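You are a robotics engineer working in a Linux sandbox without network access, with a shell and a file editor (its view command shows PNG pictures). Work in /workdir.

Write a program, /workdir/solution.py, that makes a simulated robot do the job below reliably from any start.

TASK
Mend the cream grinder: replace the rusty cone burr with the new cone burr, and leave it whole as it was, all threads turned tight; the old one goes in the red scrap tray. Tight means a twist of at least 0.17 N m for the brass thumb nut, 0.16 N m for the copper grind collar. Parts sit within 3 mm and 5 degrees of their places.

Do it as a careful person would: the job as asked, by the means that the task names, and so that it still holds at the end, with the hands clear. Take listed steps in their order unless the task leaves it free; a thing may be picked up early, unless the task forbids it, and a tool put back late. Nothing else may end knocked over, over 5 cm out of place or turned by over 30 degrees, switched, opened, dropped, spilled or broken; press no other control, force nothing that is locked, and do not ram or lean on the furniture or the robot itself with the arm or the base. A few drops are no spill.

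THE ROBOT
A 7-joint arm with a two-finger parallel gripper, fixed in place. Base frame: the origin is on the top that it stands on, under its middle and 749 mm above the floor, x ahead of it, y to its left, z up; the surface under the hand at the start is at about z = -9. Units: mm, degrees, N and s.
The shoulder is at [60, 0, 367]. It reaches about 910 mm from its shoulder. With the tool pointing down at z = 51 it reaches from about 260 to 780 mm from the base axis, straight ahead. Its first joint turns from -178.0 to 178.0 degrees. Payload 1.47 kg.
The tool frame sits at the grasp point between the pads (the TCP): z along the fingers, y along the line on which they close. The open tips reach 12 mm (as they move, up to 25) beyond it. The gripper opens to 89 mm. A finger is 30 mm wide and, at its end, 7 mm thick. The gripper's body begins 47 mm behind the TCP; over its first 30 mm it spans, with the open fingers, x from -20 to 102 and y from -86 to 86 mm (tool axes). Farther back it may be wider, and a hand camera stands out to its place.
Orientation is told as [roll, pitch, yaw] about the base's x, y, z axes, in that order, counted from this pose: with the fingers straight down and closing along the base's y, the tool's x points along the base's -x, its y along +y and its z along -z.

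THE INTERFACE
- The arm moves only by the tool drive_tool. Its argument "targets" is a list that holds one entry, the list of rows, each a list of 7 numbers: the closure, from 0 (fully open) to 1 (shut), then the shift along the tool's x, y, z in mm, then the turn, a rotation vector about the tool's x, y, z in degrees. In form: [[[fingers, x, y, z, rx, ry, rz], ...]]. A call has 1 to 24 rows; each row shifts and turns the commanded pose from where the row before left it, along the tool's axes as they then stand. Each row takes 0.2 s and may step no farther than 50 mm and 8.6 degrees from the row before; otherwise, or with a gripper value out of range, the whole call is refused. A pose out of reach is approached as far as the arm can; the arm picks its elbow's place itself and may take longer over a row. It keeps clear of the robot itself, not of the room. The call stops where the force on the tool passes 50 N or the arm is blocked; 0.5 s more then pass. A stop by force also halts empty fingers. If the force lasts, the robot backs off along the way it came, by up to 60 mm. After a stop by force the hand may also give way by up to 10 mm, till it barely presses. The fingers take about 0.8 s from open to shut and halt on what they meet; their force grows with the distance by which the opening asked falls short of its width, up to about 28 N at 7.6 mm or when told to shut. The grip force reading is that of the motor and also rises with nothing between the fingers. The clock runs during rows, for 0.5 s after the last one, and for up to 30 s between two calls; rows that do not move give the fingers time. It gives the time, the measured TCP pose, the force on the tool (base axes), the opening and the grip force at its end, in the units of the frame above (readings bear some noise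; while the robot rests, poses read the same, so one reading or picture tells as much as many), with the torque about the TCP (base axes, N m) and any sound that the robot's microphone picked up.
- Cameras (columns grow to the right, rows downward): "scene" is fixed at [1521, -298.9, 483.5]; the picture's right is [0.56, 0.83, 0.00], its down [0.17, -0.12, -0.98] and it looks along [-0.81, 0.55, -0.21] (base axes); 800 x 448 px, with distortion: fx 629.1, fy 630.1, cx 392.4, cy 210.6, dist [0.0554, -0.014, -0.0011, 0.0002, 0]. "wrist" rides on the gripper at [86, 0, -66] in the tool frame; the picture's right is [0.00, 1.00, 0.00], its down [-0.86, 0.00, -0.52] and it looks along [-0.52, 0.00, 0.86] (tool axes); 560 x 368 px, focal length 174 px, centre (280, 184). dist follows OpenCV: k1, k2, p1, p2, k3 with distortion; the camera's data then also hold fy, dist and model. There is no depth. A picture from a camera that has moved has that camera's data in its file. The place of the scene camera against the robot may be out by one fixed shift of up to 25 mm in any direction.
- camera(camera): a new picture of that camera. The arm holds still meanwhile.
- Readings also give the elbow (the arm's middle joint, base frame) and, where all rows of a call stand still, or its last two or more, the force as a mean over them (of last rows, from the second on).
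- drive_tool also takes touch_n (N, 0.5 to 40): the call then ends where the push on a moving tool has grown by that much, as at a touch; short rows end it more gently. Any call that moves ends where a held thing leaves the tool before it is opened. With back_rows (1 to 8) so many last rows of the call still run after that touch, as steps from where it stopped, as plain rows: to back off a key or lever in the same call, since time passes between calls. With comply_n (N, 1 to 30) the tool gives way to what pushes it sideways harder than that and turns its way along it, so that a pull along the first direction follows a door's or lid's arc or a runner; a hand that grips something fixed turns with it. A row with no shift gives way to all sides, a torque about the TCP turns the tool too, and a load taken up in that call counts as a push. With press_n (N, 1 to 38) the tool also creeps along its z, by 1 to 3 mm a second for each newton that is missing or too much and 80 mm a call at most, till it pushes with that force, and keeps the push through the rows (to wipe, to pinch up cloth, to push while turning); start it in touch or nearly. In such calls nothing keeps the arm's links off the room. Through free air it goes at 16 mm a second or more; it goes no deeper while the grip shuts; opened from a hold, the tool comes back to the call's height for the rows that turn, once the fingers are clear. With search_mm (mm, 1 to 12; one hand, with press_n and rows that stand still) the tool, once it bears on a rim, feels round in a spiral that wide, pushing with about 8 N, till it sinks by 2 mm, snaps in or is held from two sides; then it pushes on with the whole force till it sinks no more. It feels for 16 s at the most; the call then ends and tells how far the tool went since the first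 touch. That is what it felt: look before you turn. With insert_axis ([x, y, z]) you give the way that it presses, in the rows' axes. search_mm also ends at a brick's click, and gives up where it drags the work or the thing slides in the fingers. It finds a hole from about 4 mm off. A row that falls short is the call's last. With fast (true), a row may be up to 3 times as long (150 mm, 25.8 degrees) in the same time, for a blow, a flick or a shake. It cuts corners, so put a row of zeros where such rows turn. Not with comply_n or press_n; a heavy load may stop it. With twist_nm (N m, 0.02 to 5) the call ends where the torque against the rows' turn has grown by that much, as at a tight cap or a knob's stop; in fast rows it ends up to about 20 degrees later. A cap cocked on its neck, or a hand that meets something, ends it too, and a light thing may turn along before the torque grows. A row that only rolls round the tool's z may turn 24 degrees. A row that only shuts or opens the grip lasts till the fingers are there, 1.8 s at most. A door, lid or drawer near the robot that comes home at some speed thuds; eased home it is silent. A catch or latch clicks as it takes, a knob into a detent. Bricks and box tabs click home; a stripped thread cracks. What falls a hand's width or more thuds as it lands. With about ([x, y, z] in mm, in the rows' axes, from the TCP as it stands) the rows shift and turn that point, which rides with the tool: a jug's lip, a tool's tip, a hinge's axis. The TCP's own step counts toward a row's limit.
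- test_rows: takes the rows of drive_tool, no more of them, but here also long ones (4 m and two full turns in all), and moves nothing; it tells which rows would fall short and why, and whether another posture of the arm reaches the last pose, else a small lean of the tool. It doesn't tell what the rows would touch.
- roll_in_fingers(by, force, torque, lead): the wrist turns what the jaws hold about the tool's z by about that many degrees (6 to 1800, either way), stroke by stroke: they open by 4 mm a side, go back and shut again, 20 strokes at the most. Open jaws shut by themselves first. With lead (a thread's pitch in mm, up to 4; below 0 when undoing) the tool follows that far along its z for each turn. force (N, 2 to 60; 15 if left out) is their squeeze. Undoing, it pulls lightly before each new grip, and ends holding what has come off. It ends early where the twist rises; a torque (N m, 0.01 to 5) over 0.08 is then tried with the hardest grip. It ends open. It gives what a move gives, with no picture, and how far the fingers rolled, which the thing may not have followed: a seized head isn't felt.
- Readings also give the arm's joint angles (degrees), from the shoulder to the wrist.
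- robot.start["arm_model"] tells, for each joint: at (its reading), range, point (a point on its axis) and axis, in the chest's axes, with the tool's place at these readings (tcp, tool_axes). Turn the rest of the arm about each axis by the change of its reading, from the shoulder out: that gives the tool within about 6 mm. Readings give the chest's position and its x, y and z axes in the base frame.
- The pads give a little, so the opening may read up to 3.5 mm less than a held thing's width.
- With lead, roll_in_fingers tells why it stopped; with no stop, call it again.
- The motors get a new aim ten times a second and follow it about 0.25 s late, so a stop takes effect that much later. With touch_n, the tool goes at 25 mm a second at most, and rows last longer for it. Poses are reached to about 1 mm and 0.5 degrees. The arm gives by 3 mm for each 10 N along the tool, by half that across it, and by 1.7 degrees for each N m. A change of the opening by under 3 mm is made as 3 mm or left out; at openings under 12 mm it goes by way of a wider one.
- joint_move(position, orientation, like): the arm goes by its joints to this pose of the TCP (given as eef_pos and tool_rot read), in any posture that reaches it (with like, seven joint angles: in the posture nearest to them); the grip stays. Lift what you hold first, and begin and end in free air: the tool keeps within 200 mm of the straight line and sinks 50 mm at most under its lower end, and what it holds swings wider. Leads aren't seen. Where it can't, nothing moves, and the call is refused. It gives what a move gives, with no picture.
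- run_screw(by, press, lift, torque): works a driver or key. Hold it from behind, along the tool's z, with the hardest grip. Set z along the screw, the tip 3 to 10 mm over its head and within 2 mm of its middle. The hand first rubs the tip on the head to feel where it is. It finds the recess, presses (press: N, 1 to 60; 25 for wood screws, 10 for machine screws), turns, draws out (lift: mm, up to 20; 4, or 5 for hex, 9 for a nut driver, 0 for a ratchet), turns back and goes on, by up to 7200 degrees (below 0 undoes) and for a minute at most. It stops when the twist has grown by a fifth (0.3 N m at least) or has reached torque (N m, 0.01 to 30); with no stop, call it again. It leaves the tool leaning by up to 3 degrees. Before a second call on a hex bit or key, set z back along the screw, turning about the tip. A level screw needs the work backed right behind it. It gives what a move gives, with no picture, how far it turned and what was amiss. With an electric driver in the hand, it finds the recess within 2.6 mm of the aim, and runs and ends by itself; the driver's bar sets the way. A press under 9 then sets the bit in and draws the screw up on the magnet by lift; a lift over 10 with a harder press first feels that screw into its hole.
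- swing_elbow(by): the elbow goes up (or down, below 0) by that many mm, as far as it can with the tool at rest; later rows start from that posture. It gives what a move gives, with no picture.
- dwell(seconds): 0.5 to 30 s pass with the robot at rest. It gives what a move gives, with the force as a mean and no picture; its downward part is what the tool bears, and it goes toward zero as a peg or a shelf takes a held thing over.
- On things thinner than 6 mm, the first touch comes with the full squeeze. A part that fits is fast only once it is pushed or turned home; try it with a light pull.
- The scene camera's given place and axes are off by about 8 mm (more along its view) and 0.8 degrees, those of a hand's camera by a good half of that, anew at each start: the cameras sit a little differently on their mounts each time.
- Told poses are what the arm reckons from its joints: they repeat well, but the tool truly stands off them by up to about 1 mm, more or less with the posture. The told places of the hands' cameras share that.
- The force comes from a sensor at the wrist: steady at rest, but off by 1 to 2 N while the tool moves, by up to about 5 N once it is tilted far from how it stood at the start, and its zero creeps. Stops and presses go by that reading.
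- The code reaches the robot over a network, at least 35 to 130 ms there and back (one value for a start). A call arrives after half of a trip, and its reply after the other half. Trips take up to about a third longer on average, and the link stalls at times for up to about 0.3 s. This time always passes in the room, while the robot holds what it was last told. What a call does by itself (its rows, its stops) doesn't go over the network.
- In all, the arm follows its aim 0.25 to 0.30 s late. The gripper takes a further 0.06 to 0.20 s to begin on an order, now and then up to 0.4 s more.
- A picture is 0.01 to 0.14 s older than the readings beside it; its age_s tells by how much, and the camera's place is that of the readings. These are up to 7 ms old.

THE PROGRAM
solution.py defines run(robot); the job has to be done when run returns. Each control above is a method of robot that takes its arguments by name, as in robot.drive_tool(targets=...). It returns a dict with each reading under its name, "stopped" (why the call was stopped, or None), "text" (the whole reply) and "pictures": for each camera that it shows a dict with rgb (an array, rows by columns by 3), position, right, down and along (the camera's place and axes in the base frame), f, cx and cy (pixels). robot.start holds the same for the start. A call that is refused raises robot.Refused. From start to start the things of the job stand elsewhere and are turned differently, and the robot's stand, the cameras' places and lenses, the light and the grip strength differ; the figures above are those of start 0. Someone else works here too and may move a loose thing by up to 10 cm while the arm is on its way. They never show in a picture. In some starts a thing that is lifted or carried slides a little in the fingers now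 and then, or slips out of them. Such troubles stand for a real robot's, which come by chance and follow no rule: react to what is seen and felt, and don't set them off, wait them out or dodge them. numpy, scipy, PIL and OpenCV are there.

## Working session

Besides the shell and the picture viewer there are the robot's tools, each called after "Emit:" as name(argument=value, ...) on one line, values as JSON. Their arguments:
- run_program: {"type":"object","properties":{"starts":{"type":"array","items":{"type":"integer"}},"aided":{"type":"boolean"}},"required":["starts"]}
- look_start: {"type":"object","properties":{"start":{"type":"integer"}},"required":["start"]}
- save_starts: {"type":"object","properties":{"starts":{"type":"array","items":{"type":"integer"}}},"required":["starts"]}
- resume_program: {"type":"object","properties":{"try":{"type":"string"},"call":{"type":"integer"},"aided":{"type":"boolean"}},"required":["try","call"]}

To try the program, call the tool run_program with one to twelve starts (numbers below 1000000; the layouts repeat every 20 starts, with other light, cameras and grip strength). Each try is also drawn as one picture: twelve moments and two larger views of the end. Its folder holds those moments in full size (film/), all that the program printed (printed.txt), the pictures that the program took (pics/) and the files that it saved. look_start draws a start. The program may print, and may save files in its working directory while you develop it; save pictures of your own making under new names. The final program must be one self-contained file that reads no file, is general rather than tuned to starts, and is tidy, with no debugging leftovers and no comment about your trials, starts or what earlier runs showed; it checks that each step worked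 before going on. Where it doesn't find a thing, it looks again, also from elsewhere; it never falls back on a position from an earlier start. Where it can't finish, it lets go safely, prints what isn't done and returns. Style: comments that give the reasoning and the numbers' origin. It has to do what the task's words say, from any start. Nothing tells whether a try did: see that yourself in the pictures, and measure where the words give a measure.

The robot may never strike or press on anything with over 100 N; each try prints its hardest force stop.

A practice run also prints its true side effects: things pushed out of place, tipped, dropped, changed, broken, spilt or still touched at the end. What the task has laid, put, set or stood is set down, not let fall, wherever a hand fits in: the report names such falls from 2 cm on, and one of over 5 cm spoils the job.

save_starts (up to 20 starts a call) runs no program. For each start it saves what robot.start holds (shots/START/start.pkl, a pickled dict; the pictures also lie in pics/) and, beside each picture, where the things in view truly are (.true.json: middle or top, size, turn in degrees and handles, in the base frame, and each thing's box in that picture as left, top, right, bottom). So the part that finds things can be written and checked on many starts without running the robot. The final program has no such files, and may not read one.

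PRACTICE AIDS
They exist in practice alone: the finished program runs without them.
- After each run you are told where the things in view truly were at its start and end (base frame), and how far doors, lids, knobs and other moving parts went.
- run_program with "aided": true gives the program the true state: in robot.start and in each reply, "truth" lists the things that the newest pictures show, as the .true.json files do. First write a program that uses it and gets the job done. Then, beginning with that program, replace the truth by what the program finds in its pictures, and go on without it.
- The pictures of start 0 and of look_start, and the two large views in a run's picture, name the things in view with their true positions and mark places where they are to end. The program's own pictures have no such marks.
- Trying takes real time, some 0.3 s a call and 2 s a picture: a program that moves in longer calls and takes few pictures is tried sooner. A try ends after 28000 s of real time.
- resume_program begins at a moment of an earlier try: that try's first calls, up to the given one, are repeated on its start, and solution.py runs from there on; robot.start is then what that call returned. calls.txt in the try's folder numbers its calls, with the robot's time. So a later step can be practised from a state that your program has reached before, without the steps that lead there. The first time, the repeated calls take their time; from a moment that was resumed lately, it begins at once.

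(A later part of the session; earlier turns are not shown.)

```bash
cd /workdir/dev; cat src/60_job.py
```

```text
# ---------------------------------------------------------------- the repair

WIND = 140.0  # how far the hand rolls to either side in a screwing stroke
COAXINGS = 4  # how often a part that sticks is helped before it is taken out again


class Mender(Handler):
    """Takes the grinder apart, swaps the burr and puts it together again."""

    def __init__(self, robot):
        super().__init__(robot)
        self.slots = 0.0  # the direction of the neck's two slots, against the grinder's yaw
        self.idle_twist = 0.0  # what the torque sensor reads with the fingers open

    def sides_for(self, part, turning):
        """How the hand may be turned at the grinder: wound up for a thread, along the slots for the ring."""
        if part is RING:
            return [wrap(self.bench.yaw + self.slots - azimuth(self.bench.axis), 180)]
        return [turning * WIND] if part.pitch else self.sides(part)

    def over_grinder(self, part):
        """Go above the topmost part, wherever the grinder now is."""
        bench = self.bench
        for _ in range(3):
            if not self.hover(part, bench.seat(part), bench.stack_top(), self.sides_for(part, -1)):
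                raise OutOfReach("the grinder cannot be reached")
            view = self.look()
            if self.sight_grinder(view):
                return view
            self.follow_grinder()
        raise Trouble("the grinder is not as it was left")

    def regrip(self, part, wound, rise):
        """Let go of a threaded part that stands `rise` over its seat, roll the hand back and grip again."""
        arm, pose = self.arm, Pose.upright(self.bench.seat(part).at(rise))
        goal, axes = part.grip(pose, azimuth(pose.foot) - wound)
        self.held, self.bench.fitted[part] = None, rise
        arm.fingers(part.width + 12)
        arm.roll(wound - arm.wound, sink=arm.aim[2] - goal[2])
        if level_distance(goal, arm.aim) > 0.9 or angle_between(arm.aim_axes[:, 2], -UP) > 0.7:
            arm.move(goal, axes)
        self.idle_twist = arm.twist
        self.shut_on(part, pose)

    def comes_away(self):
        """A light pull, which tells a part that is loose from one that its thread holds."""
        free = self.arm.move(self.arm.aim + 6 * UP, pace=1, touch_n=4)
        self.check_hold()
        return free

    def unscrew(self, part):
        arm, rise = self.arm, self.bench.fitted[part]
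        for _ in range(14):
            wound = arm.wound
            arm.roll(-WIND - wound, part.pitch)
            rise = min(rise + part.pitch * (wound - arm.wound) / 360, part.thread)
            if self.comes_away():
                return
            self.regrip(part, WIND, rise)
        self.let_go(part.gape)
        raise Trouble(f"the {part.name} does not come off")

    def take_fitted(self, part):
        bench = self.bench
        view = self.over_grinder(part)
        tabs = self.tab_bearing(view, bench.seat(part)) if part is RING else None
        if tabs is not None:
            self.slots = wrap(tabs - bench.yaw, 180)
        self.grip(part, Pose.upright(bench.seat(part).at(bench.fitted[part])))
        if part.pitch:
            self.unscrew(part)
        return True

    def take(self, part):
        """End with the part in the fingers, held from above and clear of everything."""
        if self.held is part and abs(angle_between(self.in_hand.axis, -UP) - part.slant) > 3:
            self.park()  # it is still held askew from being picked up off its side
            self.bench.lose(part, self.bench.loose[part].foot)
        for _ in range(5):
            if self.held is part:
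                return
            self.make_handy(part)
            if self.take_fitted(part) if part in self.bench.fitted else self.take_loose(part):
                self.lift_clear()
        raise Trouble(f"the {part.name} cannot be got hold of")

    def take_off(self, part):
        if part in self.bench.lost:
            self.make_handy(part)
        if part not in self.bench.loose or level_distance(self.bench.loose[part].foot, self.bench.axis) < 110:
            self.take(part)
            self.park()

    def in_tray(self, part):
        origin, yaw = self.bench.panels["tray"]
        if part not in self.bench.loose:
            return False
        middle = (self.bench.loose[part].at(part.shape.height / 2) - origin) @ rot(UP * yaw)
        return bool((abs(middle[:2]) < np.array(TRAY_SIZE) / 2 - 10).all())

    def sight_tray(self):
        """See where the tray is now, first from short of its last place and then from further off."""
        bench = self.bench
        origin = bench.panels["tray"][0]
        view = self.look_at(origin - 70 * compass(azimuth(origin)), 170, 0)
        if not (view and bench.find_panel("tray", [view])):
            del bench.panels["tray"]
            bench.views = []
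            bench.take_in(self.look_round(origin, 300))
            self.find_panels()

    def scrap(self, part):
        """Stand the old burr in the middle of the tray."""
        bench = self.bench
        self.find(part)
        if self.in_tray(part):
            return
        self.take(part)
        self.sight_tray()
        planner, hull = self.planner(), hand_points(part.width + 34)
        middle = bench.panels["tray"][0] + TRAY_FLOOR * UP
        for p, axes in self.placings(part, self.in_hand, middle, leeway=part.steady):
            if planner.allows(p, axes, hull) and planner.allows(p + 45 * UP, axes, hull):
                self.set_down(p, axes)
                self.examine(part, bench.loose[part].at(part.shape.height / 2))
                if not self.in_tray(part):
                    raise Trouble(f"the {part.name} is not in the tray")
                return
        raise OutOfReach("the scrap tray cannot be reached")

    def check_scrap(self, part):
        """See that the old burr is still in the tray, and put it back if it is not."""
        self.sight_tray()
        if part in self.bench.loose:
            self.examine(part, self.bench.loose[part].at(part.shape.height / 2))
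        self.scrap(part)

    def sight_held(self, view):
        """How far the upright part has slid down in the fingers, as the picture shows it."""
        arm, part, pose = self.arm, self.held, self.held_pose()
        if part.squash:
            view = view.squashed(pose.foot, arm.axes[:, 1], (arm.opening + 1) / part.width)
        play = np.linspace(-1.5, 1.5, 7) if part.pieces else [0]  # of a pile only the loose lid shows
        shifts = lattice(play, play, np.arange(-22, 12, 0.25))
        scores = part.shape.agreement(pose, [view], shifts, blur=0.7)
        self.last_held = scores.max(), shifts[scores.argmax()]
        return -shifts[scores.argmax(), 2] if scores.max() > 0.7 * PART_SCORE else 0.0

    def allow_for_slide(self, slide):
        if abs(slide) > 1.4:  # less than that is within the camera's error
            self.in_hand = Pose(self.in_hand.at(-slide), self.in_hand.axis)

    def offer(self, part):
        """Bring the held part over its seat. The TCP's place when the part is home."""
        arm, bench = self.arm, self.bench
        for _ in range(3):
            above = at_height(bench.axis, bench.stack_top() + 25)
            view = self.peer_under([(above - axes @ self.in_hand.foot, axes)
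                                    for _, axes in self.grips(part, bench.seat(part), self.sides_for(part, 1))])
            if not view:
                self.park()  # with empty fingers the arm can change its posture
                raise OutOfReach("the grinder cannot be reached")
            self.allow_for_slide(self.sight_held(view))
            tabs = self.tab_bearing(view, self.held_pose()) if part is RING else None
            if not self.sight_grinder(view, 3 if part.slant else 0):  # a view from far aside is less exact
                self.follow_grinder()
                continue
            turn = 0 if tabs is None else wrap(bench.yaw + self.slots - tabs, 180)
            axes = part.grip(bench.seat(part), arm.heading + turn)[1]
            home = bench.seat(part).foot - axes @ self.in_hand.foot
            clear = home[2] + bench.stack_top() + 20 - bench.seat(part).foot[2]
            arm.move(at_height(home, max(arm.aim[2], clear)), axes, pace=20)
            self.check_hold()
            return home
        raise Trouble("the grinder is not as it was left")

    def coax(self, part, attempt):
        """Help a part that has stopped short: by light pushes, and after those by feeling round."""
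        arm, still, down = self.arm, [np.zeros(6)] * 4, (-self.arm.aim_axes[2]).tolist()
        if attempt == COAXINGS - 1:
            arm.drive(still, press_n=7, search_mm=3, insert_axis=down)
        elif part is RING and attempt != 1:  # rocking lets its tabs find the slots
            arm.drive(still + [np.r_[np.zeros(5), turn] for turn in [1.0] * 4 + [-1.0] * 8 + [1.0] * 4], press_n=4)
        else:  # a chamfer pushes the part toward the middle, and the hand goes with that
            idle = arm.force
            arm.drive(still, press_n=5 + attempt, insert_axis=down)
            aside = at_height(arm.force - idle, 0)
            arm.move(arm.aim + 1.5 * UP + unit(aside) * (np.linalg.norm(aside) > 1))
        self.lower(arm.aim - 45 * UP, 45)
        self.check_hold()

    def insert(self, part):
        """Lower the held part onto its seat, or onto the start of its thread."""
        bench = self.bench
        home = self.offer(part)
        rest = bench.seat(part).foot[2] + part.thread
        self.lower(home - 9 * UP, bench.stack_top() - bench.seat(part).foot[2] + 14)
        if abs(self.held_pose().foot[2] - rest) < 1.4:
            return
        self.check_hold()
        for attempt in range(COAXINGS + 1):
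            self.allow_for_slide(self.sight_held(self.look()))
            if self.held_pose().foot[2] - rest < 2.2:  # whatever it can catch on is at least 3 mm higher
                return
            if attempt < COAXINGS:
                self.coax(part, attempt)
        # It may sit askew in the fingers by now, so it is stood down to be taken afresh.
        self.lift_clear()
        self.park()
        raise Trouble(f"the {part.name} does not go into its place")

    def run_down(self, part):
        """Turn a part down its thread until the twist begins to rise."""
        arm, turned, caught = self.arm, 0.0, False
        for _ in range(14):
            if not caught:
                arm.move(arm.aim - 1.2 * UP)  # about 3 N, so that the thread takes
            wound = arm.wound
            arm.roll(WIND - wound, part.pitch, pace=12, twist_nm=0.08)
            turned += arm.wound - wound
            rise = max(part.thread - part.pitch * turned / 360, 0)
            if "torque" in arm.stopped:
                return rise
            caught = caught or not self.comes_away()
            if not caught:
                turned, rise = 0.0, part.thread
                self.lower(arm.aim - 12 * UP, 12)
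            self.regrip(part, -WIND, rise)
        return None

    def tighten(self, part):
        """Turn by small steps, reading the twist at rest, to well over what is asked.

        A stop by twist is no use here: the hand springs back after it and would undo the thread.
        """
        arm, best = self.arm, 0.0
        for _ in range(3):
            self.regrip(part, -30, 0)
            for _ in range(24):
                arm.roll(3, part.pitch, rest=1)
                twist = arm.twist - self.idle_twist
                # A weak grip slides round before the full twist, and then its best has to do.
                if twist > 1.6 * part.tight or best > 1.2 * part.tight and twist > best - 0.015 and twist <= best:
                    return True
                best = max(best, twist)
        return False

    def sits_right(self, part, views):
        """Whether the pictures show the part level and down on its seat."""
        bench = self.bench
        bench.forget(part)
        seat, below = bench.seat(part), [bench.stack()]
        shifts = np.arange(-2, 12, 0.7)[:, None] * UP
        pose = Pose.upright(seat.foot + shifts[part.shape.agreement(seat, views, shifts, 0.7, below).argmax()])
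        pose = part.shape.refine(pose, views, [0.5 * EX, 0.5 * EY, 2 * UP], [EX, EY], below)
        score = part.shape.agreement(pose, views, around=below)[0]
        bench.fitted[part] = 0.0
        self.last_seat = (score, pose.foot - seat.foot, pose.tilt)
        return score > PART_SCORE and np.linalg.norm(pose.foot - seat.foot) < 2.5 and pose.tilt < 4

    def fit(self, part):
        arm, bench = self.arm, self.bench
        self.make_handy(part)
        if part in bench.fitted and not part.pitch:  # it has been found in its place
            return
        self.take(part)
        self.insert(part)
        bench.fitted[part] = part.thread
        left = self.run_down(part) if part.pitch else 0
        # A thread that binds with half of it still to go is crossed, and must not be forced.
        fast = not part.pitch or left is not None and left < part.thread / 2 and self.tighten(part)
        self.let_go(part.gape, bench.stack_top() + 40 - arm.p[2])
        if not fast:
            raise Trouble(f"the {part.name} does not screw down")
        view, top = self.look(), at_height(bench.axis, bench.stack_top())
        self.sight_grinder(view)
        if not (self.sits_right(part, [view]) or self.sits_right(part, self.look_round(top, 50))):
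            bench.axis = at_height(top, bench.z)  # a part that sits askew is no guide to the axis
            bench.lose(part, top)
            raise Trouble(f"the {part.name} does not sit right")

    def persist(self, step, *part):
        """Do a step, and when it goes wrong, go at it again from how things then are."""
        for tries_left in reversed(range(4)):
            try:
                return step(*part)
            except Trouble as trouble:
                if not tries_left:
                    raise
                print(f"Trying again: {trouble}.")
                if part and part[0] in self.bench.loose and not self.held:
                    self.bench.lose(part[0], self.bench.loose[part[0]].foot)

    def fetch(self, part):
        """Find the spare and stand it in easy reach."""
        if self.held:
            self.park()
        if part not in self.bench.lost and part not in self.bench.loose:
            self.bench.lose(part, self.bench.panels.get("card", [self.bench.axis])[0])
        self.make_handy(part)

    def withdraw(self):
        """Put down whatever is in the fingers, and lift the hand clear."""
        arm = self.arm
        if self.held:
            try:
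                self.park()
            except Trouble:
                if self.held:  # whatever is under it will have to do
                    self.lower(at_height(arm.aim, self.bench.z), 40)
                    self.let_go(FULL_OPENING)
        if self.bench:
            self.travel([(at_height(self.bench.axis, self.OVERHEAD), hand(azimuth(self.bench.axis)))])

    def uncover(self, part):
        """Find a piece of the pile, and lift it off any piece that it still rides on and hides."""
        if self.held:
            self.park()
        self.find(part)
        if part in self.bench.loose and part.shape.surface(self.bench.loose[part])[:, 2].min() > self.bench.z + 30:
            self.make_handy(part)

    def piecemeal(self, steps):
        """The steps that are left, with the pile's pieces found from the top down and handled one by one."""
        bench = self.bench
        near = bench.loose[PILE].foot if PILE in bench.loose else bench.lost.get(PILE, bench.axis)
        bench.forget(PILE)
        bench.lost.update(dict.fromkeys(PILE.pieces, near))
        spelt_out = [("find the {}", self.uncover, piece) for piece in reversed(PILE.pieces)]
        for words, step, part in steps:
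            pieces = part.pieces[::-1] if step == self.take_off else part.pieces
            spelt_out += [(words, step, piece) for piece in pieces or [part]]
        return spelt_out

    def mend(self):
        """Work through the repair as far as it goes. What is left undone, in words."""
        steps = [("find the grinder and the scrap tray", self.survey),
                 ("find the {}", self.fetch, NEW),  # before anything is taken apart
                 *[("take off the {}", self.take_off, part) for part in reversed(COVERING)],
                 ("put the {} in the scrap tray", self.scrap, RUSTY),
                 *[("fit the {}", self.fit, part) for part in (NEW, *COVERING)],
                 ("see that the {} is still in the tray", self.check_scrap, RUSTY)]
        while steps:
            try:
                self.persist(*steps[0][1:])
                del steps[0]
            except Trouble as trouble:
                if steps[0][-1] is not PILE or self.held:
                    print(f"Giving up: {trouble}.")
                    break
                print(f"Going on piece by piece: {trouble}.")
                steps = self.piecemeal(steps)
        undone = [words.format(*(each.name for each in part)) for words, _, *part in steps]
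        try:
            self.persist(self.withdraw)
        except Trouble:
            undone.append("lift the hand clear")
        return undone


def run(robot):
    undone = Mender(robot).mend()
    print(f"Not done: {'; '.join(undone)}." if undone else "The grinder is mended.")
```

```bash
cd /workdir/dev; cat src/50_handle.py
```

```text
# ---------------------------------------------------------------- picking up and setting down

class Handler(Lookout):
    """Takes parts from above, sets them down, and stands up those that lie."""

    def lower(self, goal, careful, force=3.0):
        """Go straight down to `goal`, the last `careful` mm slowly. False if something is met first.

        Friction leaves the arm a little beside its aim, and by much the same amount all the
        way down, so the miss at the end of the first stretch is made good in the second.
        """
        arm = self.arm
        free = arm.aim[2] < goal[2] + careful + 1 or arm.move(goal + careful * UP, pace=5, touch_n=force + 1)
        free = free and arm.move(goal + at_height(arm.aim - arm.p, 0), pace=1.6, touch_n=force)
        if "out of reach" in arm.stopped or "blocked" in arm.stopped:  # neither is a touch at the fingers
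            arm.move(arm.aim + 40 * UP, pace=10)
            raise OutOfReach("the arm does not get that far down")
        return free

    def shut_on(self, part, pose, width=None):
        """Grip a part that stands at `pose`, and make sure that it is what the fingers met."""
        arm, width = self.arm, width or part.width
        in_hand = pose.seen_from(arm.p, arm.axes)
        arm.fingers(width - part.squash if part.squash else 0)
        if abs(arm.opening + part.squash - width) > 4:
            self.let_go(min(width + 25, FULL_OPENING))
            raise Trouble(f"the fingers missed the {part.name}")
        # The pads centre the part between them and line it up with their faces.
        self.held, self.in_hand = part, Pose(in_hand.foot * [1, 0, 1], unit(in_hand.axis * [1, 0, 1]))

    def let_go(self, opening, rise=45.0):
        self.held = None
        self.arm.fingers(opening)
        self.arm.move(self.arm.aim + rise * UP, pace=20, rest=1)
        self.arm.settle()

    def lift_clear(self):
        """Draw the held part straight up until it is clear of what stood under and in it."""
        arm, part = self.arm, self.held
        self.bench.forget(part)
        planner, pose = self.planner(), self.held_pose()
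        depth = -planner.headroom(planner.roomy, np.vstack([part.shape.surface(pose), pose.foot]))
        arm.move(arm.aim + (np.clip(depth, 0, 45) + 25) * UP, pace=10)
        self.check_hold()
        arm.settle()

    def sides(self, part):
        """Headings of the hand to try for a part, counted from straight outward."""
        if not part.slant:
            return sorted(range(-135, 136, 15), key=abs)
        # A slanted hand works across the arm, where the wrist is well bent; loaded, it cannot change sides.
        return [side for side in (80, -80, 100, -100, 60, -60, 120, -120) if not self.held or side * self.arm.wound < 0]

    def grips(self, part, pose, sides):
        """Those grips on an upright part, with the hand turned to these sides, for which there is room."""
        planner, hull = self.planner(without=part), hand_points(part.gape)
        if level_distance(pose.foot, self.bench.axis) < 3:  # the map is too coarse for fingers inside the grinder
            hull = hull[hull[:, 2] < -40]
        grips = [part.grip(pose, azimuth(pose.foot) + side) for side in sides]
        return [(p, axes) for p, axes in grips if planner.allows(p + UP, axes, hull)]  # heights are 1 mm in doubt

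    def hover(self, part, pose, top, sides):
        """Go above a part with the fingers ready for it. False if it cannot be taken from above."""
        hull, grips = hand_points(part.gape), self.grips(part, pose, sides)
        return self.travel([(at_height(p, top + gap - (hull @ axes[2]).min()), axes)
                            for gap in (12, 75) for p, axes in grips], part.gape, margin=4)

    def tab_bearing(self, view, pose):
        """The direction of the ring burr's red tabs, or None if neither shows."""
        angles = np.arange(0, 360, 0.5)
        outward = compass(angles) @ rot(swing(UP, pose.axis)).T
        points = pose.at(TAB_TOP) + np.array([23, 24, 25])[:, None, None] * outward
        red = (RED.fits(view.colours(points), self.bench.grey) * view.sees(points)).mean(0)
        red *= outward @ unit(at_height(view.eye - pose.foot, 0)) > -0.2  # the ring hides its far side
        # A tab spans about 14 degrees; anything red that is wider is in the background.
        merit = 2 * ndimage.uniform_filter1d(red, 28, mode="wrap") - 2 * ndimage.uniform_filter1d(red, 56, mode="wrap")
        if merit.max() < 0.3:
            return None
        offsets = wrap(angles - angles[merit.argmax()])
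        return angles[merit.argmax()] + np.average(offsets, weights=red * (abs(offsets) < 14))

    def take_loose(self, part):
        """Take an upright part from above and on its axis. False if it is not there."""
        bench, tabs = self.bench, None
        for _ in range(6):
            pose = bench.loose[part]
            sides = self.sides(part) if tabs is None else wrap(tabs - azimuth(pose.foot), 180) + np.array([0, 30, -30])
            if not self.hover(part, pose, pose.foot[2] + part.shape.height, sides):
                self.shift(part)
                return False
            view = self.look()
            seen, score = self.fit_upright(part.shape, pose, [view], 14)
            if score < PART_SCORE:
                break
            bench.loose[part] = seen = Pose.upright(at_height(seen.foot, pose.foot[2]))
            if part is RING:  # its tabs have to stay clear of the pads and in the camera's view
                tabs = self.tab_bearing(view, seen)
                if tabs is None or abs(wrap(tabs - self.arm.heading, 180)) > 35:
                    tabs = self.arm.heading + 90 if tabs is None else tabs
                    continue
            if level_distance(seen.foot, pose.foot) < 5:
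                self.grip(part, seen)
                return True
        bench.lose(part, pose.foot)
        return False

    def grip(self, part, pose):
        """From right above an upright part, go down and grip it."""
        if not self.lower(part.grip(pose, self.arm.heading)[0], 5, force=5):
            self.let_go(min(part.width + 30, FULL_OPENING))
            raise Trouble(f"the fingers met something on the way to the {part.name}")
        self.shut_on(part, pose)

    def placings(self, part, in_hand, spot, tilt=0.0, leeway=20.0):
        """Tool poses that set a held part on a spot at about this tilt, best first, as (p, axes)."""
        surface, found = part.shape.surface(in_hand), []
        for nod in range(-60, 61, 5):
            miss = abs(angle_between(hand(0) @ rot(EY * nod) @ in_hand.axis, UP) - tilt)
            for rank, side in enumerate(self.sides(part) if miss <= leeway + 1 else ()):
                axes = hand(azimuth(spot) + side) @ rot(EY * nod)
                p = at_height(spot - axes @ in_hand.at(part.shape.height / 2), spot[2] - (surface @ axes[2]).min())
                found.append((abs(nod) + 1.3 * miss + 0.4 * rank, p, axes))
        return [placing[1:] for placing in sorted(found, key=lambda placing: placing[0])]

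    def set_down(self, p, axes):
        """Lower the held part until it stands, about where the TCP is at `p`, and let go."""
        arm, part = self.arm, self.held
        if not self.travel([(p + rise * UP, axes) for rise in (28, 45)], margin=0):
            raise OutOfReach(f"there is no clear way to set the {part.name} down")
        in_the_air = self.lower(p - 20 * UP, 25)
        self.check_hold()
        if in_the_air:
            raise Trouble(f"there is nothing to bear the {part.name}")
        pose = self.in_hand.carried_by(at_height(arm.p, p[2]), arm.axes)
        self.bench.loose[part] = pose if pose.tilt > 3 else Pose.upright(pose.foot)
        self.let_go(min(max(arm.opening, part.width) + 34, FULL_OPENING), max(part.shape.height, 35))

    def peer_under(self, poses):
        """Go near one of these tool poses, to where the camera sees past the held part to what is under it."""
        vantages = []
        for p, axes in poses:
            # From a slanted hand the camera looks straight down on the load, which hides much more.
            offsets = ([(50, 130, 0), (50, -130, 0), (65, 170, 60), (65, -170, 60)] if self.held.slant
                       else [(self.held.shape.radius + 25, 0, 0), (25, 0, 0)])
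            ahead = unit(at_height(axes[:, 0], 0))
            easier = min(axes[:, 1], -axes[:, 1], key=lambda side: abs(level_distance(p + 130 * side, SHOULDER) - 450))
            vantages += [(p - back * ahead + aside * easier + rise * UP, axes) for back, aside, rise in offsets]
        return self.look() if self.travel(vantages) else None

    def park(self):
        """Stand the held part on bare table near the grinder."""
        part, bench, planner = self.held, self.bench, self.planner()
        for spot in bench.free_spots(part.shape.radius + 42, 115, bench.axis):
            placings = self.placings(part, self.in_hand, spot, 0, 2) or self.placings(part, self.in_hand, spot, 0, 180)
            placing = next((each for each in placings[:19] if planner.allows(*each, hand_points(part.gape))), None)
            view = placing and self.peer_under([(placing[0] + 40 * UP, placing[1])])
            if not view:
                continue
            view.mask(part.shape.surface(self.held_pose()))
            patch = spot + (part.shape.radius + 10) * lattice(*[np.linspace(-1, 1, 13)] * 2, [0])
            # Something may have been put there since the table was mapped.
            if TABLE_GREY.fits(view.colours(patch[view.sees(patch)]), bench.grey).mean() > 0.8:
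                bench.spent.append(spot)
                self.set_down(*placing)
                del bench.spent[-1]
                return
        raise OutOfReach(f"there is no room to put the {part.name}")

    def grasps(self, part, pose):
        """Ways to pinch a part across its axis however it lies, best first, as (p, axes, width)."""
        level, found = unit(np.cross(UP, pose.axis + 1e-3 * EX)), []
        for around in range(0, 360, 15):
            across = rot(pose.axis * around) @ level
            if abs(across[2]) > 0.4:
                continue
            along_axis = np.column_stack([np.cross(pose.axis, across), across, -pose.axis])
            for cost, slant, in_hand, width in part.holds:
                axes = along_axis @ rot(-EY * slant)
                leaning = angle_between(axes[:, 2], -UP)
                if leaning < 61 and abs(wrap(bearing(axes[:, 0]) - azimuth(pose.foot))) < 150:
                    # What the hand cannot make good by leaning when it puts the part down is left as tilt.
                    cost += leaning + 60 * abs(across[2]) + 1.2 * max(abs(slant) - 50, 0)
                    found.append((cost, pose.foot - axes @ in_hand.foot, axes, width))
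        return [grasp[1:] for grasp in sorted(found, key=lambda grasp: grasp[0])]

    def shifts(self, part, pose, planner, spots, laid=False):
        """Pairs of a grasp and a placing that stand the part on one of the spots, or lay it there."""
        tilt, leeway = (min(part.lying[0], 100), 15) if laid else (0, part.steady)
        for p, axes, width in self.grasps(part, pose):
            in_hand = pose.seen_from(p, axes)
            if abs(angle_between(in_hand.axis, -UP) - tilt) > leeway + 60:
                continue
            hull = np.vstack([hand_points(width + 18), hand_points(width + 8)])
            if planner.allows(p - 1.5 * UP, axes, hull) and planner.reaches(p + 70 * UP, axes):
                placings = (placing for spot in spots for placing in self.placings(part, in_hand, spot, tilt, leeway)
                            if planner.allows(*placing, hull, 2.5))
                for placing in islice(placings, 0, 12 if laid else 1, 2):
                    # It is only worth laying a part down so that it can be stood up from there.
                    if not laid or next(self.shifts(part, in_hand.carried_by(*placing), planner, spots), None):
                        yield p, axes, width, placing
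                        break

    def plan_shift(self, wanted):
        """Ways to move a part, and after those, ways to move the parts that lie against it."""
        bench = self.bench
        gaps = {part: np.linalg.norm(pose.foot - bench.loose[wanted].foot) for part, pose in bench.loose.items()}
        for part in sorted((part for part in gaps if gaps[part] < 100), key=gaps.get):
            pose, planner = bench.loose[part], self.planner(without=part)
            spots = [spot for elbow_room in (190, 150, 115)
                     for spot in bench.free_spots(part.shape.radius + 45, elbow_room, pose.foot, part)[:1]]
            for laid in () if part.pieces else (False, True):
                for shift in islice(self.shifts(part, pose, planner, spots, laid), 10):
                    yield part, pose, *shift

    def shift(self, wanted):
        """Bring a part out onto open table, standing it up as far as one grip allows."""
        for part, pose, p, axes, width, placing in self.plan_shift(wanted):
            rises = 2 * part.shape.radius + np.array([5, 25, 70])
            if not self.travel([(p + rise * UP, axes) for rise in rises], width + 18, margin=0):
                continue
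            if not self.lower(p, 6) and self.arm.p[2] > p[2] + 3:
                self.let_go(width + 25)
                raise Trouble(f"the fingers met something on the way to the {part.name}")
            self.shut_on(part, pose, width)
            self.lift_clear()
            self.set_down(*placing)
            self.examine(part, self.bench.loose[part].at(part.shape.height / 2))
            return
        raise OutOfReach(f"the {wanted.name} cannot be reached")

    def is_handy(self, part):
        """Whether a loose part stands upright and by itself where the hand can take it."""
        pose = self.bench.loose[part]
        return (pose.tilt < 7 and pose.foot[2] < self.bench.z + 30 and 250 < level_distance(pose.foot, SHOULDER) < 660
                and bool(self.grips(part, pose, self.sides(part))))

    def make_handy(self, part):
        """Find a part if it is lost, and bring it to where and how it can be taken from above."""
        for _ in range(6):
            self.find(part)
            if part not in self.bench.loose or self.is_handy(part):
                return
            self.shift(part)
        raise Trouble(f"the {part.name} will not stand up")
```

```bash
cd /workdir/dev; cat src/40_look.py
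```

```text
# ---------------------------------------------------------------- looking and getting about

# Least agreement of outline and picture that counts as seeing a thing. The real
# thing scores 0.45 to 0.9, chance edges seldom as much as 0.3.
GRINDER_SCORE, PART_SCORE = 0.33, 0.32


class Lookout:
    """Carries the hand camera about and keeps the picture of the bench up to date."""

    OVERHEAD = 395.0  # a height for the TCP that clears everything on the table

    def __init__(self, robot):
        self.robot, self.arm = robot, Arm(robot)
        self.mount = np.zeros(6)
        self.bench = None
        self.held, self.in_hand = None, None  # the part in the fingers and its pose in the tool's frame

    def look(self):
        return View(self.robot.camera(camera="wrist")["pictures"]["wrist"], self.mount, self.arm)

    def hull(self, opening):
        """Points on the hand and its load, with the fingers anywhere on their way to this opening."""
        if self.held:
            return np.vstack([hand_points(self.arm.opening), self.held.shape.surface(self.in_hand)])
        return np.vstack([hand_points(each) for each in set(np.linspace(self.arm.opening, opening, 3).round())])

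    def planner(self, without=None):
        return Planner(self.arm, self.bench.heights(without))

    def held_pose(self):
        return self.in_hand.carried_by(self.arm.p, self.arm.axes)

    def check_hold(self):
        """If the fingers have lost their part, note where, and say so."""
        part = self.held
        if part and ("left the tool" in self.arm.stopped or self.arm.opening < part.width - part.squash - 7):
            self.bench.lose(part, self.arm.p)
            self.held = None
            raise Trouble(f"the {part.name} slipped out of the fingers")

    def follow(self, way):
        """Go along a planned way; slowly with a part, so that it is not flung if it slips. True on arrival."""
        self.arm.through(way, pace=20 if self.held else ROW_SHIFT, rest=1)
        self.check_hold()
        arrived = self.arm.is_at(*way[-1]) and not self.arm.stopped
        self.arm.settle()
        if "force" in self.arm.stopped:
            raise Trouble("the hand met something on its way")
        return arrived

    def right_elbow(self, goal, goal_axes):
        """Bring the arm into its plain posture for a pose, high up on that side of the robot.

        Moves by rows let the elbow wander off sideways, most of all on long ways and as the hand leans over.
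        """
        arm, planner, toward = self.arm, self.planner(), azimuth(goal)
        p = at_height(SHOULDER + 400 * compass(toward), self.OVERHEAD)
        way = planner.route(p, hand(toward - np.clip(arm.wound, -110, 110)), self.hull(arm.opening))
        if way:
            self.follow(way)
            if arm.p[2] > self.OVERHEAD - 20:
                with suppress(Trouble):  # the present posture may still do
                    arm.swing_to(p, goal_axes if planner.reaches(p, goal_axes) else hand(toward))

    def travel(self, poses, opening=FULL_OPENING, margin=8.0):
        """Go to the first of these poses that has a clear way; empty fingers go to `opening`. False if none has."""
        arm, planner, hull = self.arm, self.planner(), self.hull(opening)
        berth = 22 if self.held else 14  # a carried part may slide down the fingers
        may_swing = not (self.held and self.held.pieces)  # a pile would not stay upright
        tries = 4  # the arm halts by itself short of its own mast, which is not foreseen here

        def way_to(p, axes):
            way = planner.route(p, axes, hull, berth)
            return way if way and arm.can_follow(way) else None

        for p, axes in poses:
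            if not (tries and planner.allows(p, axes, hull, margin)):
                continue
            awkward = (abs(arm.q[2]) > 55 or abs(azimuth(p) - azimuth(arm.p)) > 50
                       or angle_between(axes[:, 2], arm.axes[:, 2]) > 40 or "blocked" in arm.stopped)
            way = None if may_swing and awkward and not self.held else way_to(p, axes)
            if may_swing and not way:
                self.right_elbow(p, axes)
                may_swing, way = False, way_to(p, axes)
            if way:
                if not self.held:
                    arm.set_opening(opening)
                if self.follow(way):
                    return True
                tries -= 1
        return False

    def look_at(self, point, distance, side):
        """A view of a point from about `distance` beyond the TCP, with the camera on that side of it."""
        choices = [(further + 1.5 * abs(lean) + 0.7 * abs(aside), further, aside, lean)
                   for further in (0, 30, 60, 100, 150) for aside in (0, -20, 20, -45, 45)
                   for lean in (0, 12, 24, 36, -12, -24) if abs(side + aside) <= 140]
        heights, poses = self.bench.known_heights(), []
        for _, further, aside, lean in sorted(choices):
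            axes = hand(azimuth(point) + side + aside, outward_lean(point, lean))
            p = point - axes @ [15, 0, distance + further]
            sight_line = np.linspace(point, p + axes @ CAMERA, 20)[5:]
            if (sight_line[:, 2] > heights.lookup(heights.top, sight_line)).all():
                poses.append((p, axes))
        return self.look() if self.travel(poses, margin=15) else None

    def look_round(self, point, distance):
        """Views of a point from three sides."""
        sides = np.array([-115, 0, 115]) * (1 if self.arm.wound > 0 else -1)
        return [view for view in (self.look_at(point, distance, side) for side in sides) if view]

    def spot_lid(self, views):
        """The likeliest place of the grinder's lid in uncalibrated views, as (score, pose)."""
        grey = table_colour(views)
        spots = lattice(np.arange(-700, 820, 4), np.arange(-760, 760, 4), [LID.seat - 5])
        spots = spots[abs(level_distance(spots, SHOULDER) - 480) < 260]
        found = [(0.0, None)]
        for view in views:
            tan = view.sees(spots + 16 * UP) & (LID.colour.fits(view.colours(spots + 16 * UP), grey) > 0)
            found += search_part(LID, [view], grey, spots[tan])[:1]
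        return max(found, key=lambda result: result[0])

    def turn_overhead(self, point):
        """Three views from high over a point, which between them show the whole table."""
        side = -120 if self.arm.q[6] > 0 else 120
        self.arm.swing_to(at_height(point, self.OVERHEAD), hand(azimuth(point) + side))
        views = [self.look()]
        for _ in range(2):
            self.arm.roll(side, rest=1)
            views.append(self.look())
        return views

    def find_grinder(self):
        """Get above the grinder. The rough pose of its lid, and the views from there."""
        score, lid = self.spot_lid([View(self.robot.start["pictures"]["wrist"], arm=self.arm)])
        vantages = [SHOULDER + 420 * compass(toward) for toward in (azimuth(self.arm.p), 20, -50, 90)]
        for _ in range(8):
            if score < 0.36 and not vantages:
                break
            above = lid.foot if score >= 0.36 else vantages.pop(0)
            views = self.turn_overhead(above)
            score, lid = self.spot_lid(views)
            if score > 0.55 and level_distance(lid.foot, above) < 50:
                return calibrate(LID.shape, lid, 6.0, views)[1], views
        raise Trouble("the grinder is nowhere to be seen")

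    def survey(self):
        """Find the grinder, calibrate the hand camera on its lid, and map the table."""
        arm = self.arm
        lid, views = self.find_grinder()
        # The camera tells heights only roughly, so the shut fingers feel for the lid's knob.
        knob = lid.at(LID.shape.height + tip_reach(0))
        arm.set_opening(0)
        arm.through([(at_height(knob, self.OVERHEAD), arm.aim_axes), (knob + 22 * UP, arm.aim_axes)], rest=5)
        if arm.move(knob - 25 * UP, pace=2, touch_n=2.5):
            raise Trouble("the grinder's lid is not where it was seen")
        lid = Pose.upright(at_height(lid.foot, arm.p[2] - tip_reach(0) - LID.shape.height))
        arm.move(arm.aim + 25 * UP)
        arm.set_opening(FULL_OPENING)
        way_round = -np.sign(arm.wound)
        for side, offset in ((120, (0, 0, 60)), (40, (30, 35, 65)), (-40, (70, -20, 65)), (-120, (0, 0, 60))):
            axes = hand(azimuth(lid.foot) + side * way_round)
            arm.move(lid.foot - axes @ offset, axes, rest=4)
            views.append(self.look())
        mount, lid = calibrate(LID.shape, lid, 0.05, views)
        if min(LID.shape.agreement(lid, [view])[0] for view in views) < 0.4:
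            raise Trouble("the grinder moved while it was being measured")
        self.mount, self.bench = mount, Bench(views, lid.foot - LID.seat * UP)
        self.find_panels()

    def find_panels(self):
        """Look from high over each side of the grinder for the tray, the card and the leaflet."""
        bench = self.bench
        for toward in (0, 180, 90, -90):
            if len(bench.panels) < len(PANELS):
                bench.take_in(self.look_round(bench.axis + 220 * compass(bench.yaw + toward), 300))
        if "tray" not in bench.panels:
            raise Trouble("the scrap tray is nowhere to be seen")

    def fit_upright(self, shape, pose, views, radius):
        """The best upright pose within `radius` of the given one, and its score."""
        step = max(1.0, radius / 45)
        steps = np.arange(-radius, radius + 0.1, step)
        shifts = lattice(steps, steps, [0])
        pose = Pose.upright(pose.foot + shifts[shape.agreement(pose, views, shifts, 0.4 + 0.3 * step).argmax()])
        pose = shape.refine(pose, views, [2 * EX, 2 * EY, 0.1 * UP], reaches=(1.5, 1.25))
        return pose, shape.agreement(pose, views)[0]

    def sight_grinder(self, view, slack=0.0):
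        """Measure the grinder's axis afresh, if it is off by more than `slack`. False if it is not as expected."""
        bench = self.bench
        if self.held:
            view.mask(self.held.shape.surface(self.held_pose()))
        pose, score = self.fit_upright(*bench.stack(), [view], 5)
        if score < GRINDER_SCORE:
            return False
        # Single sightings scatter by half a millimetre, so small changes are averaged.
        change = at_height(pose.foot, bench.z) - bench.axis
        if np.linalg.norm(change) > slack:
            bench.axis = bench.axis + change * (0.6 if np.linalg.norm(change) < 1.2 else 1)
            bench.refine_yaw(view)
        return True

    def follow_grinder(self):
        """Look for the grinder about its last place, since someone may have moved it."""
        bench = self.bench
        shape, pose = bench.stack()
        for radius in (135, 12):
            views = self.look_round(pose.at(shape.height), 110)
            pose, score = self.fit_upright(shape, pose, views, radius)
        if score < GRINDER_SCORE:
            raise Trouble("the grinder is not as it was left")
        bench.axis = at_height(pose.foot, bench.z)
        bench.yaw = bench.grinder_yaw(views)

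    def resting_places(self, part, views, near, radius):
        """Scored poses of the part, on whatever it may rest on about a point, best first."""
        bench, found = self.bench, []
        for view in views:
            view.drop_long_edges(part.shape.height + 25, near)
            for height in (2, 12):  # the corners of the grinder's black base pass for a dark part on its side
                view.drop_border(bench.base_corners(height))
            if "leaflet" in bench.panels:
                view.mask(bench.leaflet_points())
            for other, pose in bench.loose.items():
                view.mask(other.shape.surface(pose))
        if bench.may_be_fitted(part) and level_distance(near, bench.axis) < radius + 10:
            steps, top = np.arange(-12, 13, 2), max(bench.stack_top() - bench.z, part.seat + 9)
            spots = bench.axis + lattice(steps, steps, np.arange(part.seat, top + 3, 3))
            found += search_part(part, views, bench.grey, spots, (0, 20), [bench.stack()])
        resting, leaning = bench.supports(near, radius)
        riding = (resting + np.reshape(part.perches, (-1, 1, 1)) * UP).reshape(-1, 3)
        for low, high in ((PLATE_TOP - 1, NECK_TOP + 1), (-1, 90)):  # on the grinder, then round it
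            for spots, tilts, weight in ((resting, (0, *part.lying), 1), (riding, (0,), 1), (leaning, (30, 60), 0.88)):
                spots = spots[(spots[:, 2] > bench.z + low) & (spots[:, 2] < bench.z + high)]
                results = search_part(part, views, bench.grey, promising(part, views, spots, near), tilts)
                found += [(weight * score, pose) for score, pose in results]
            for view in views:
                view.mask(bench.body_points())
        return sorted(found, key=lambda result: -result[0])

    def examine(self, part, near):
        """Look closely from three sides and note the part's pose. False if it is not there."""
        views = self.look_round(near, 55 + part.shape.radius)
        self.bench.lose(part, self.bench.lost.get(part, near))
        found = self.resting_places(part, views, near, 24) if len(views) > 1 else []
        if found and found[0][0] > PART_SCORE:
            self.bench.note(part, found[0][1])
        return part not in self.bench.lost

    def find(self, part):
        """If a part is lost, search for it, first about where it last was and then all over the table."""
        bench, near, tried = self.bench, self.bench.lost.get(part), []
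        if near is None:
            return
        if level_distance(near, bench.axis) < 30:
            with suppress(Trouble):  # the mishap may have shifted the grinder, or the part may hide it
                self.follow_grinder()
            if self.examine(part, at_height(bench.axis, max(bench.stack_top(), bench.z + part.seat))):
                return
        places = at_height(near, bench.z) + 220 * lattice(range(-5, 6), range(-5, 6), [0])
        places = places[(bench.lookup(bench.table_top, *places.T[:2]) > 0.5)
                        & (abs(level_distance(places, SHOULDER) - 500) < 350)]
        places = sorted((place for place in places if abs(azimuth(place) - azimuth(bench.axis)) < 90),
                        key=lambda place: level_distance(place, near))
        for place in places[:1] if part.pieces else places:  # a pile does not get far in one piece
            over_plate = PLATE_TOP * (level_distance(place, bench.axis) < 70)
            views = self.look_round(place + over_plate * UP, 185 - over_plate / 2)
            for score, pose in self.resting_places(part, views, place, 150)[:6] if len(views) > 1 else []:
                middle = pose.at(part.shape.height / 2)
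                if score > 0.75 * PART_SCORE and all(np.linalg.norm(middle - other) > 20 for other in tried):
                    tried.append(middle)
                    if self.examine(part, middle):
                        return
        raise Trouble(f"the {part.name} is nowhere to be seen")
```

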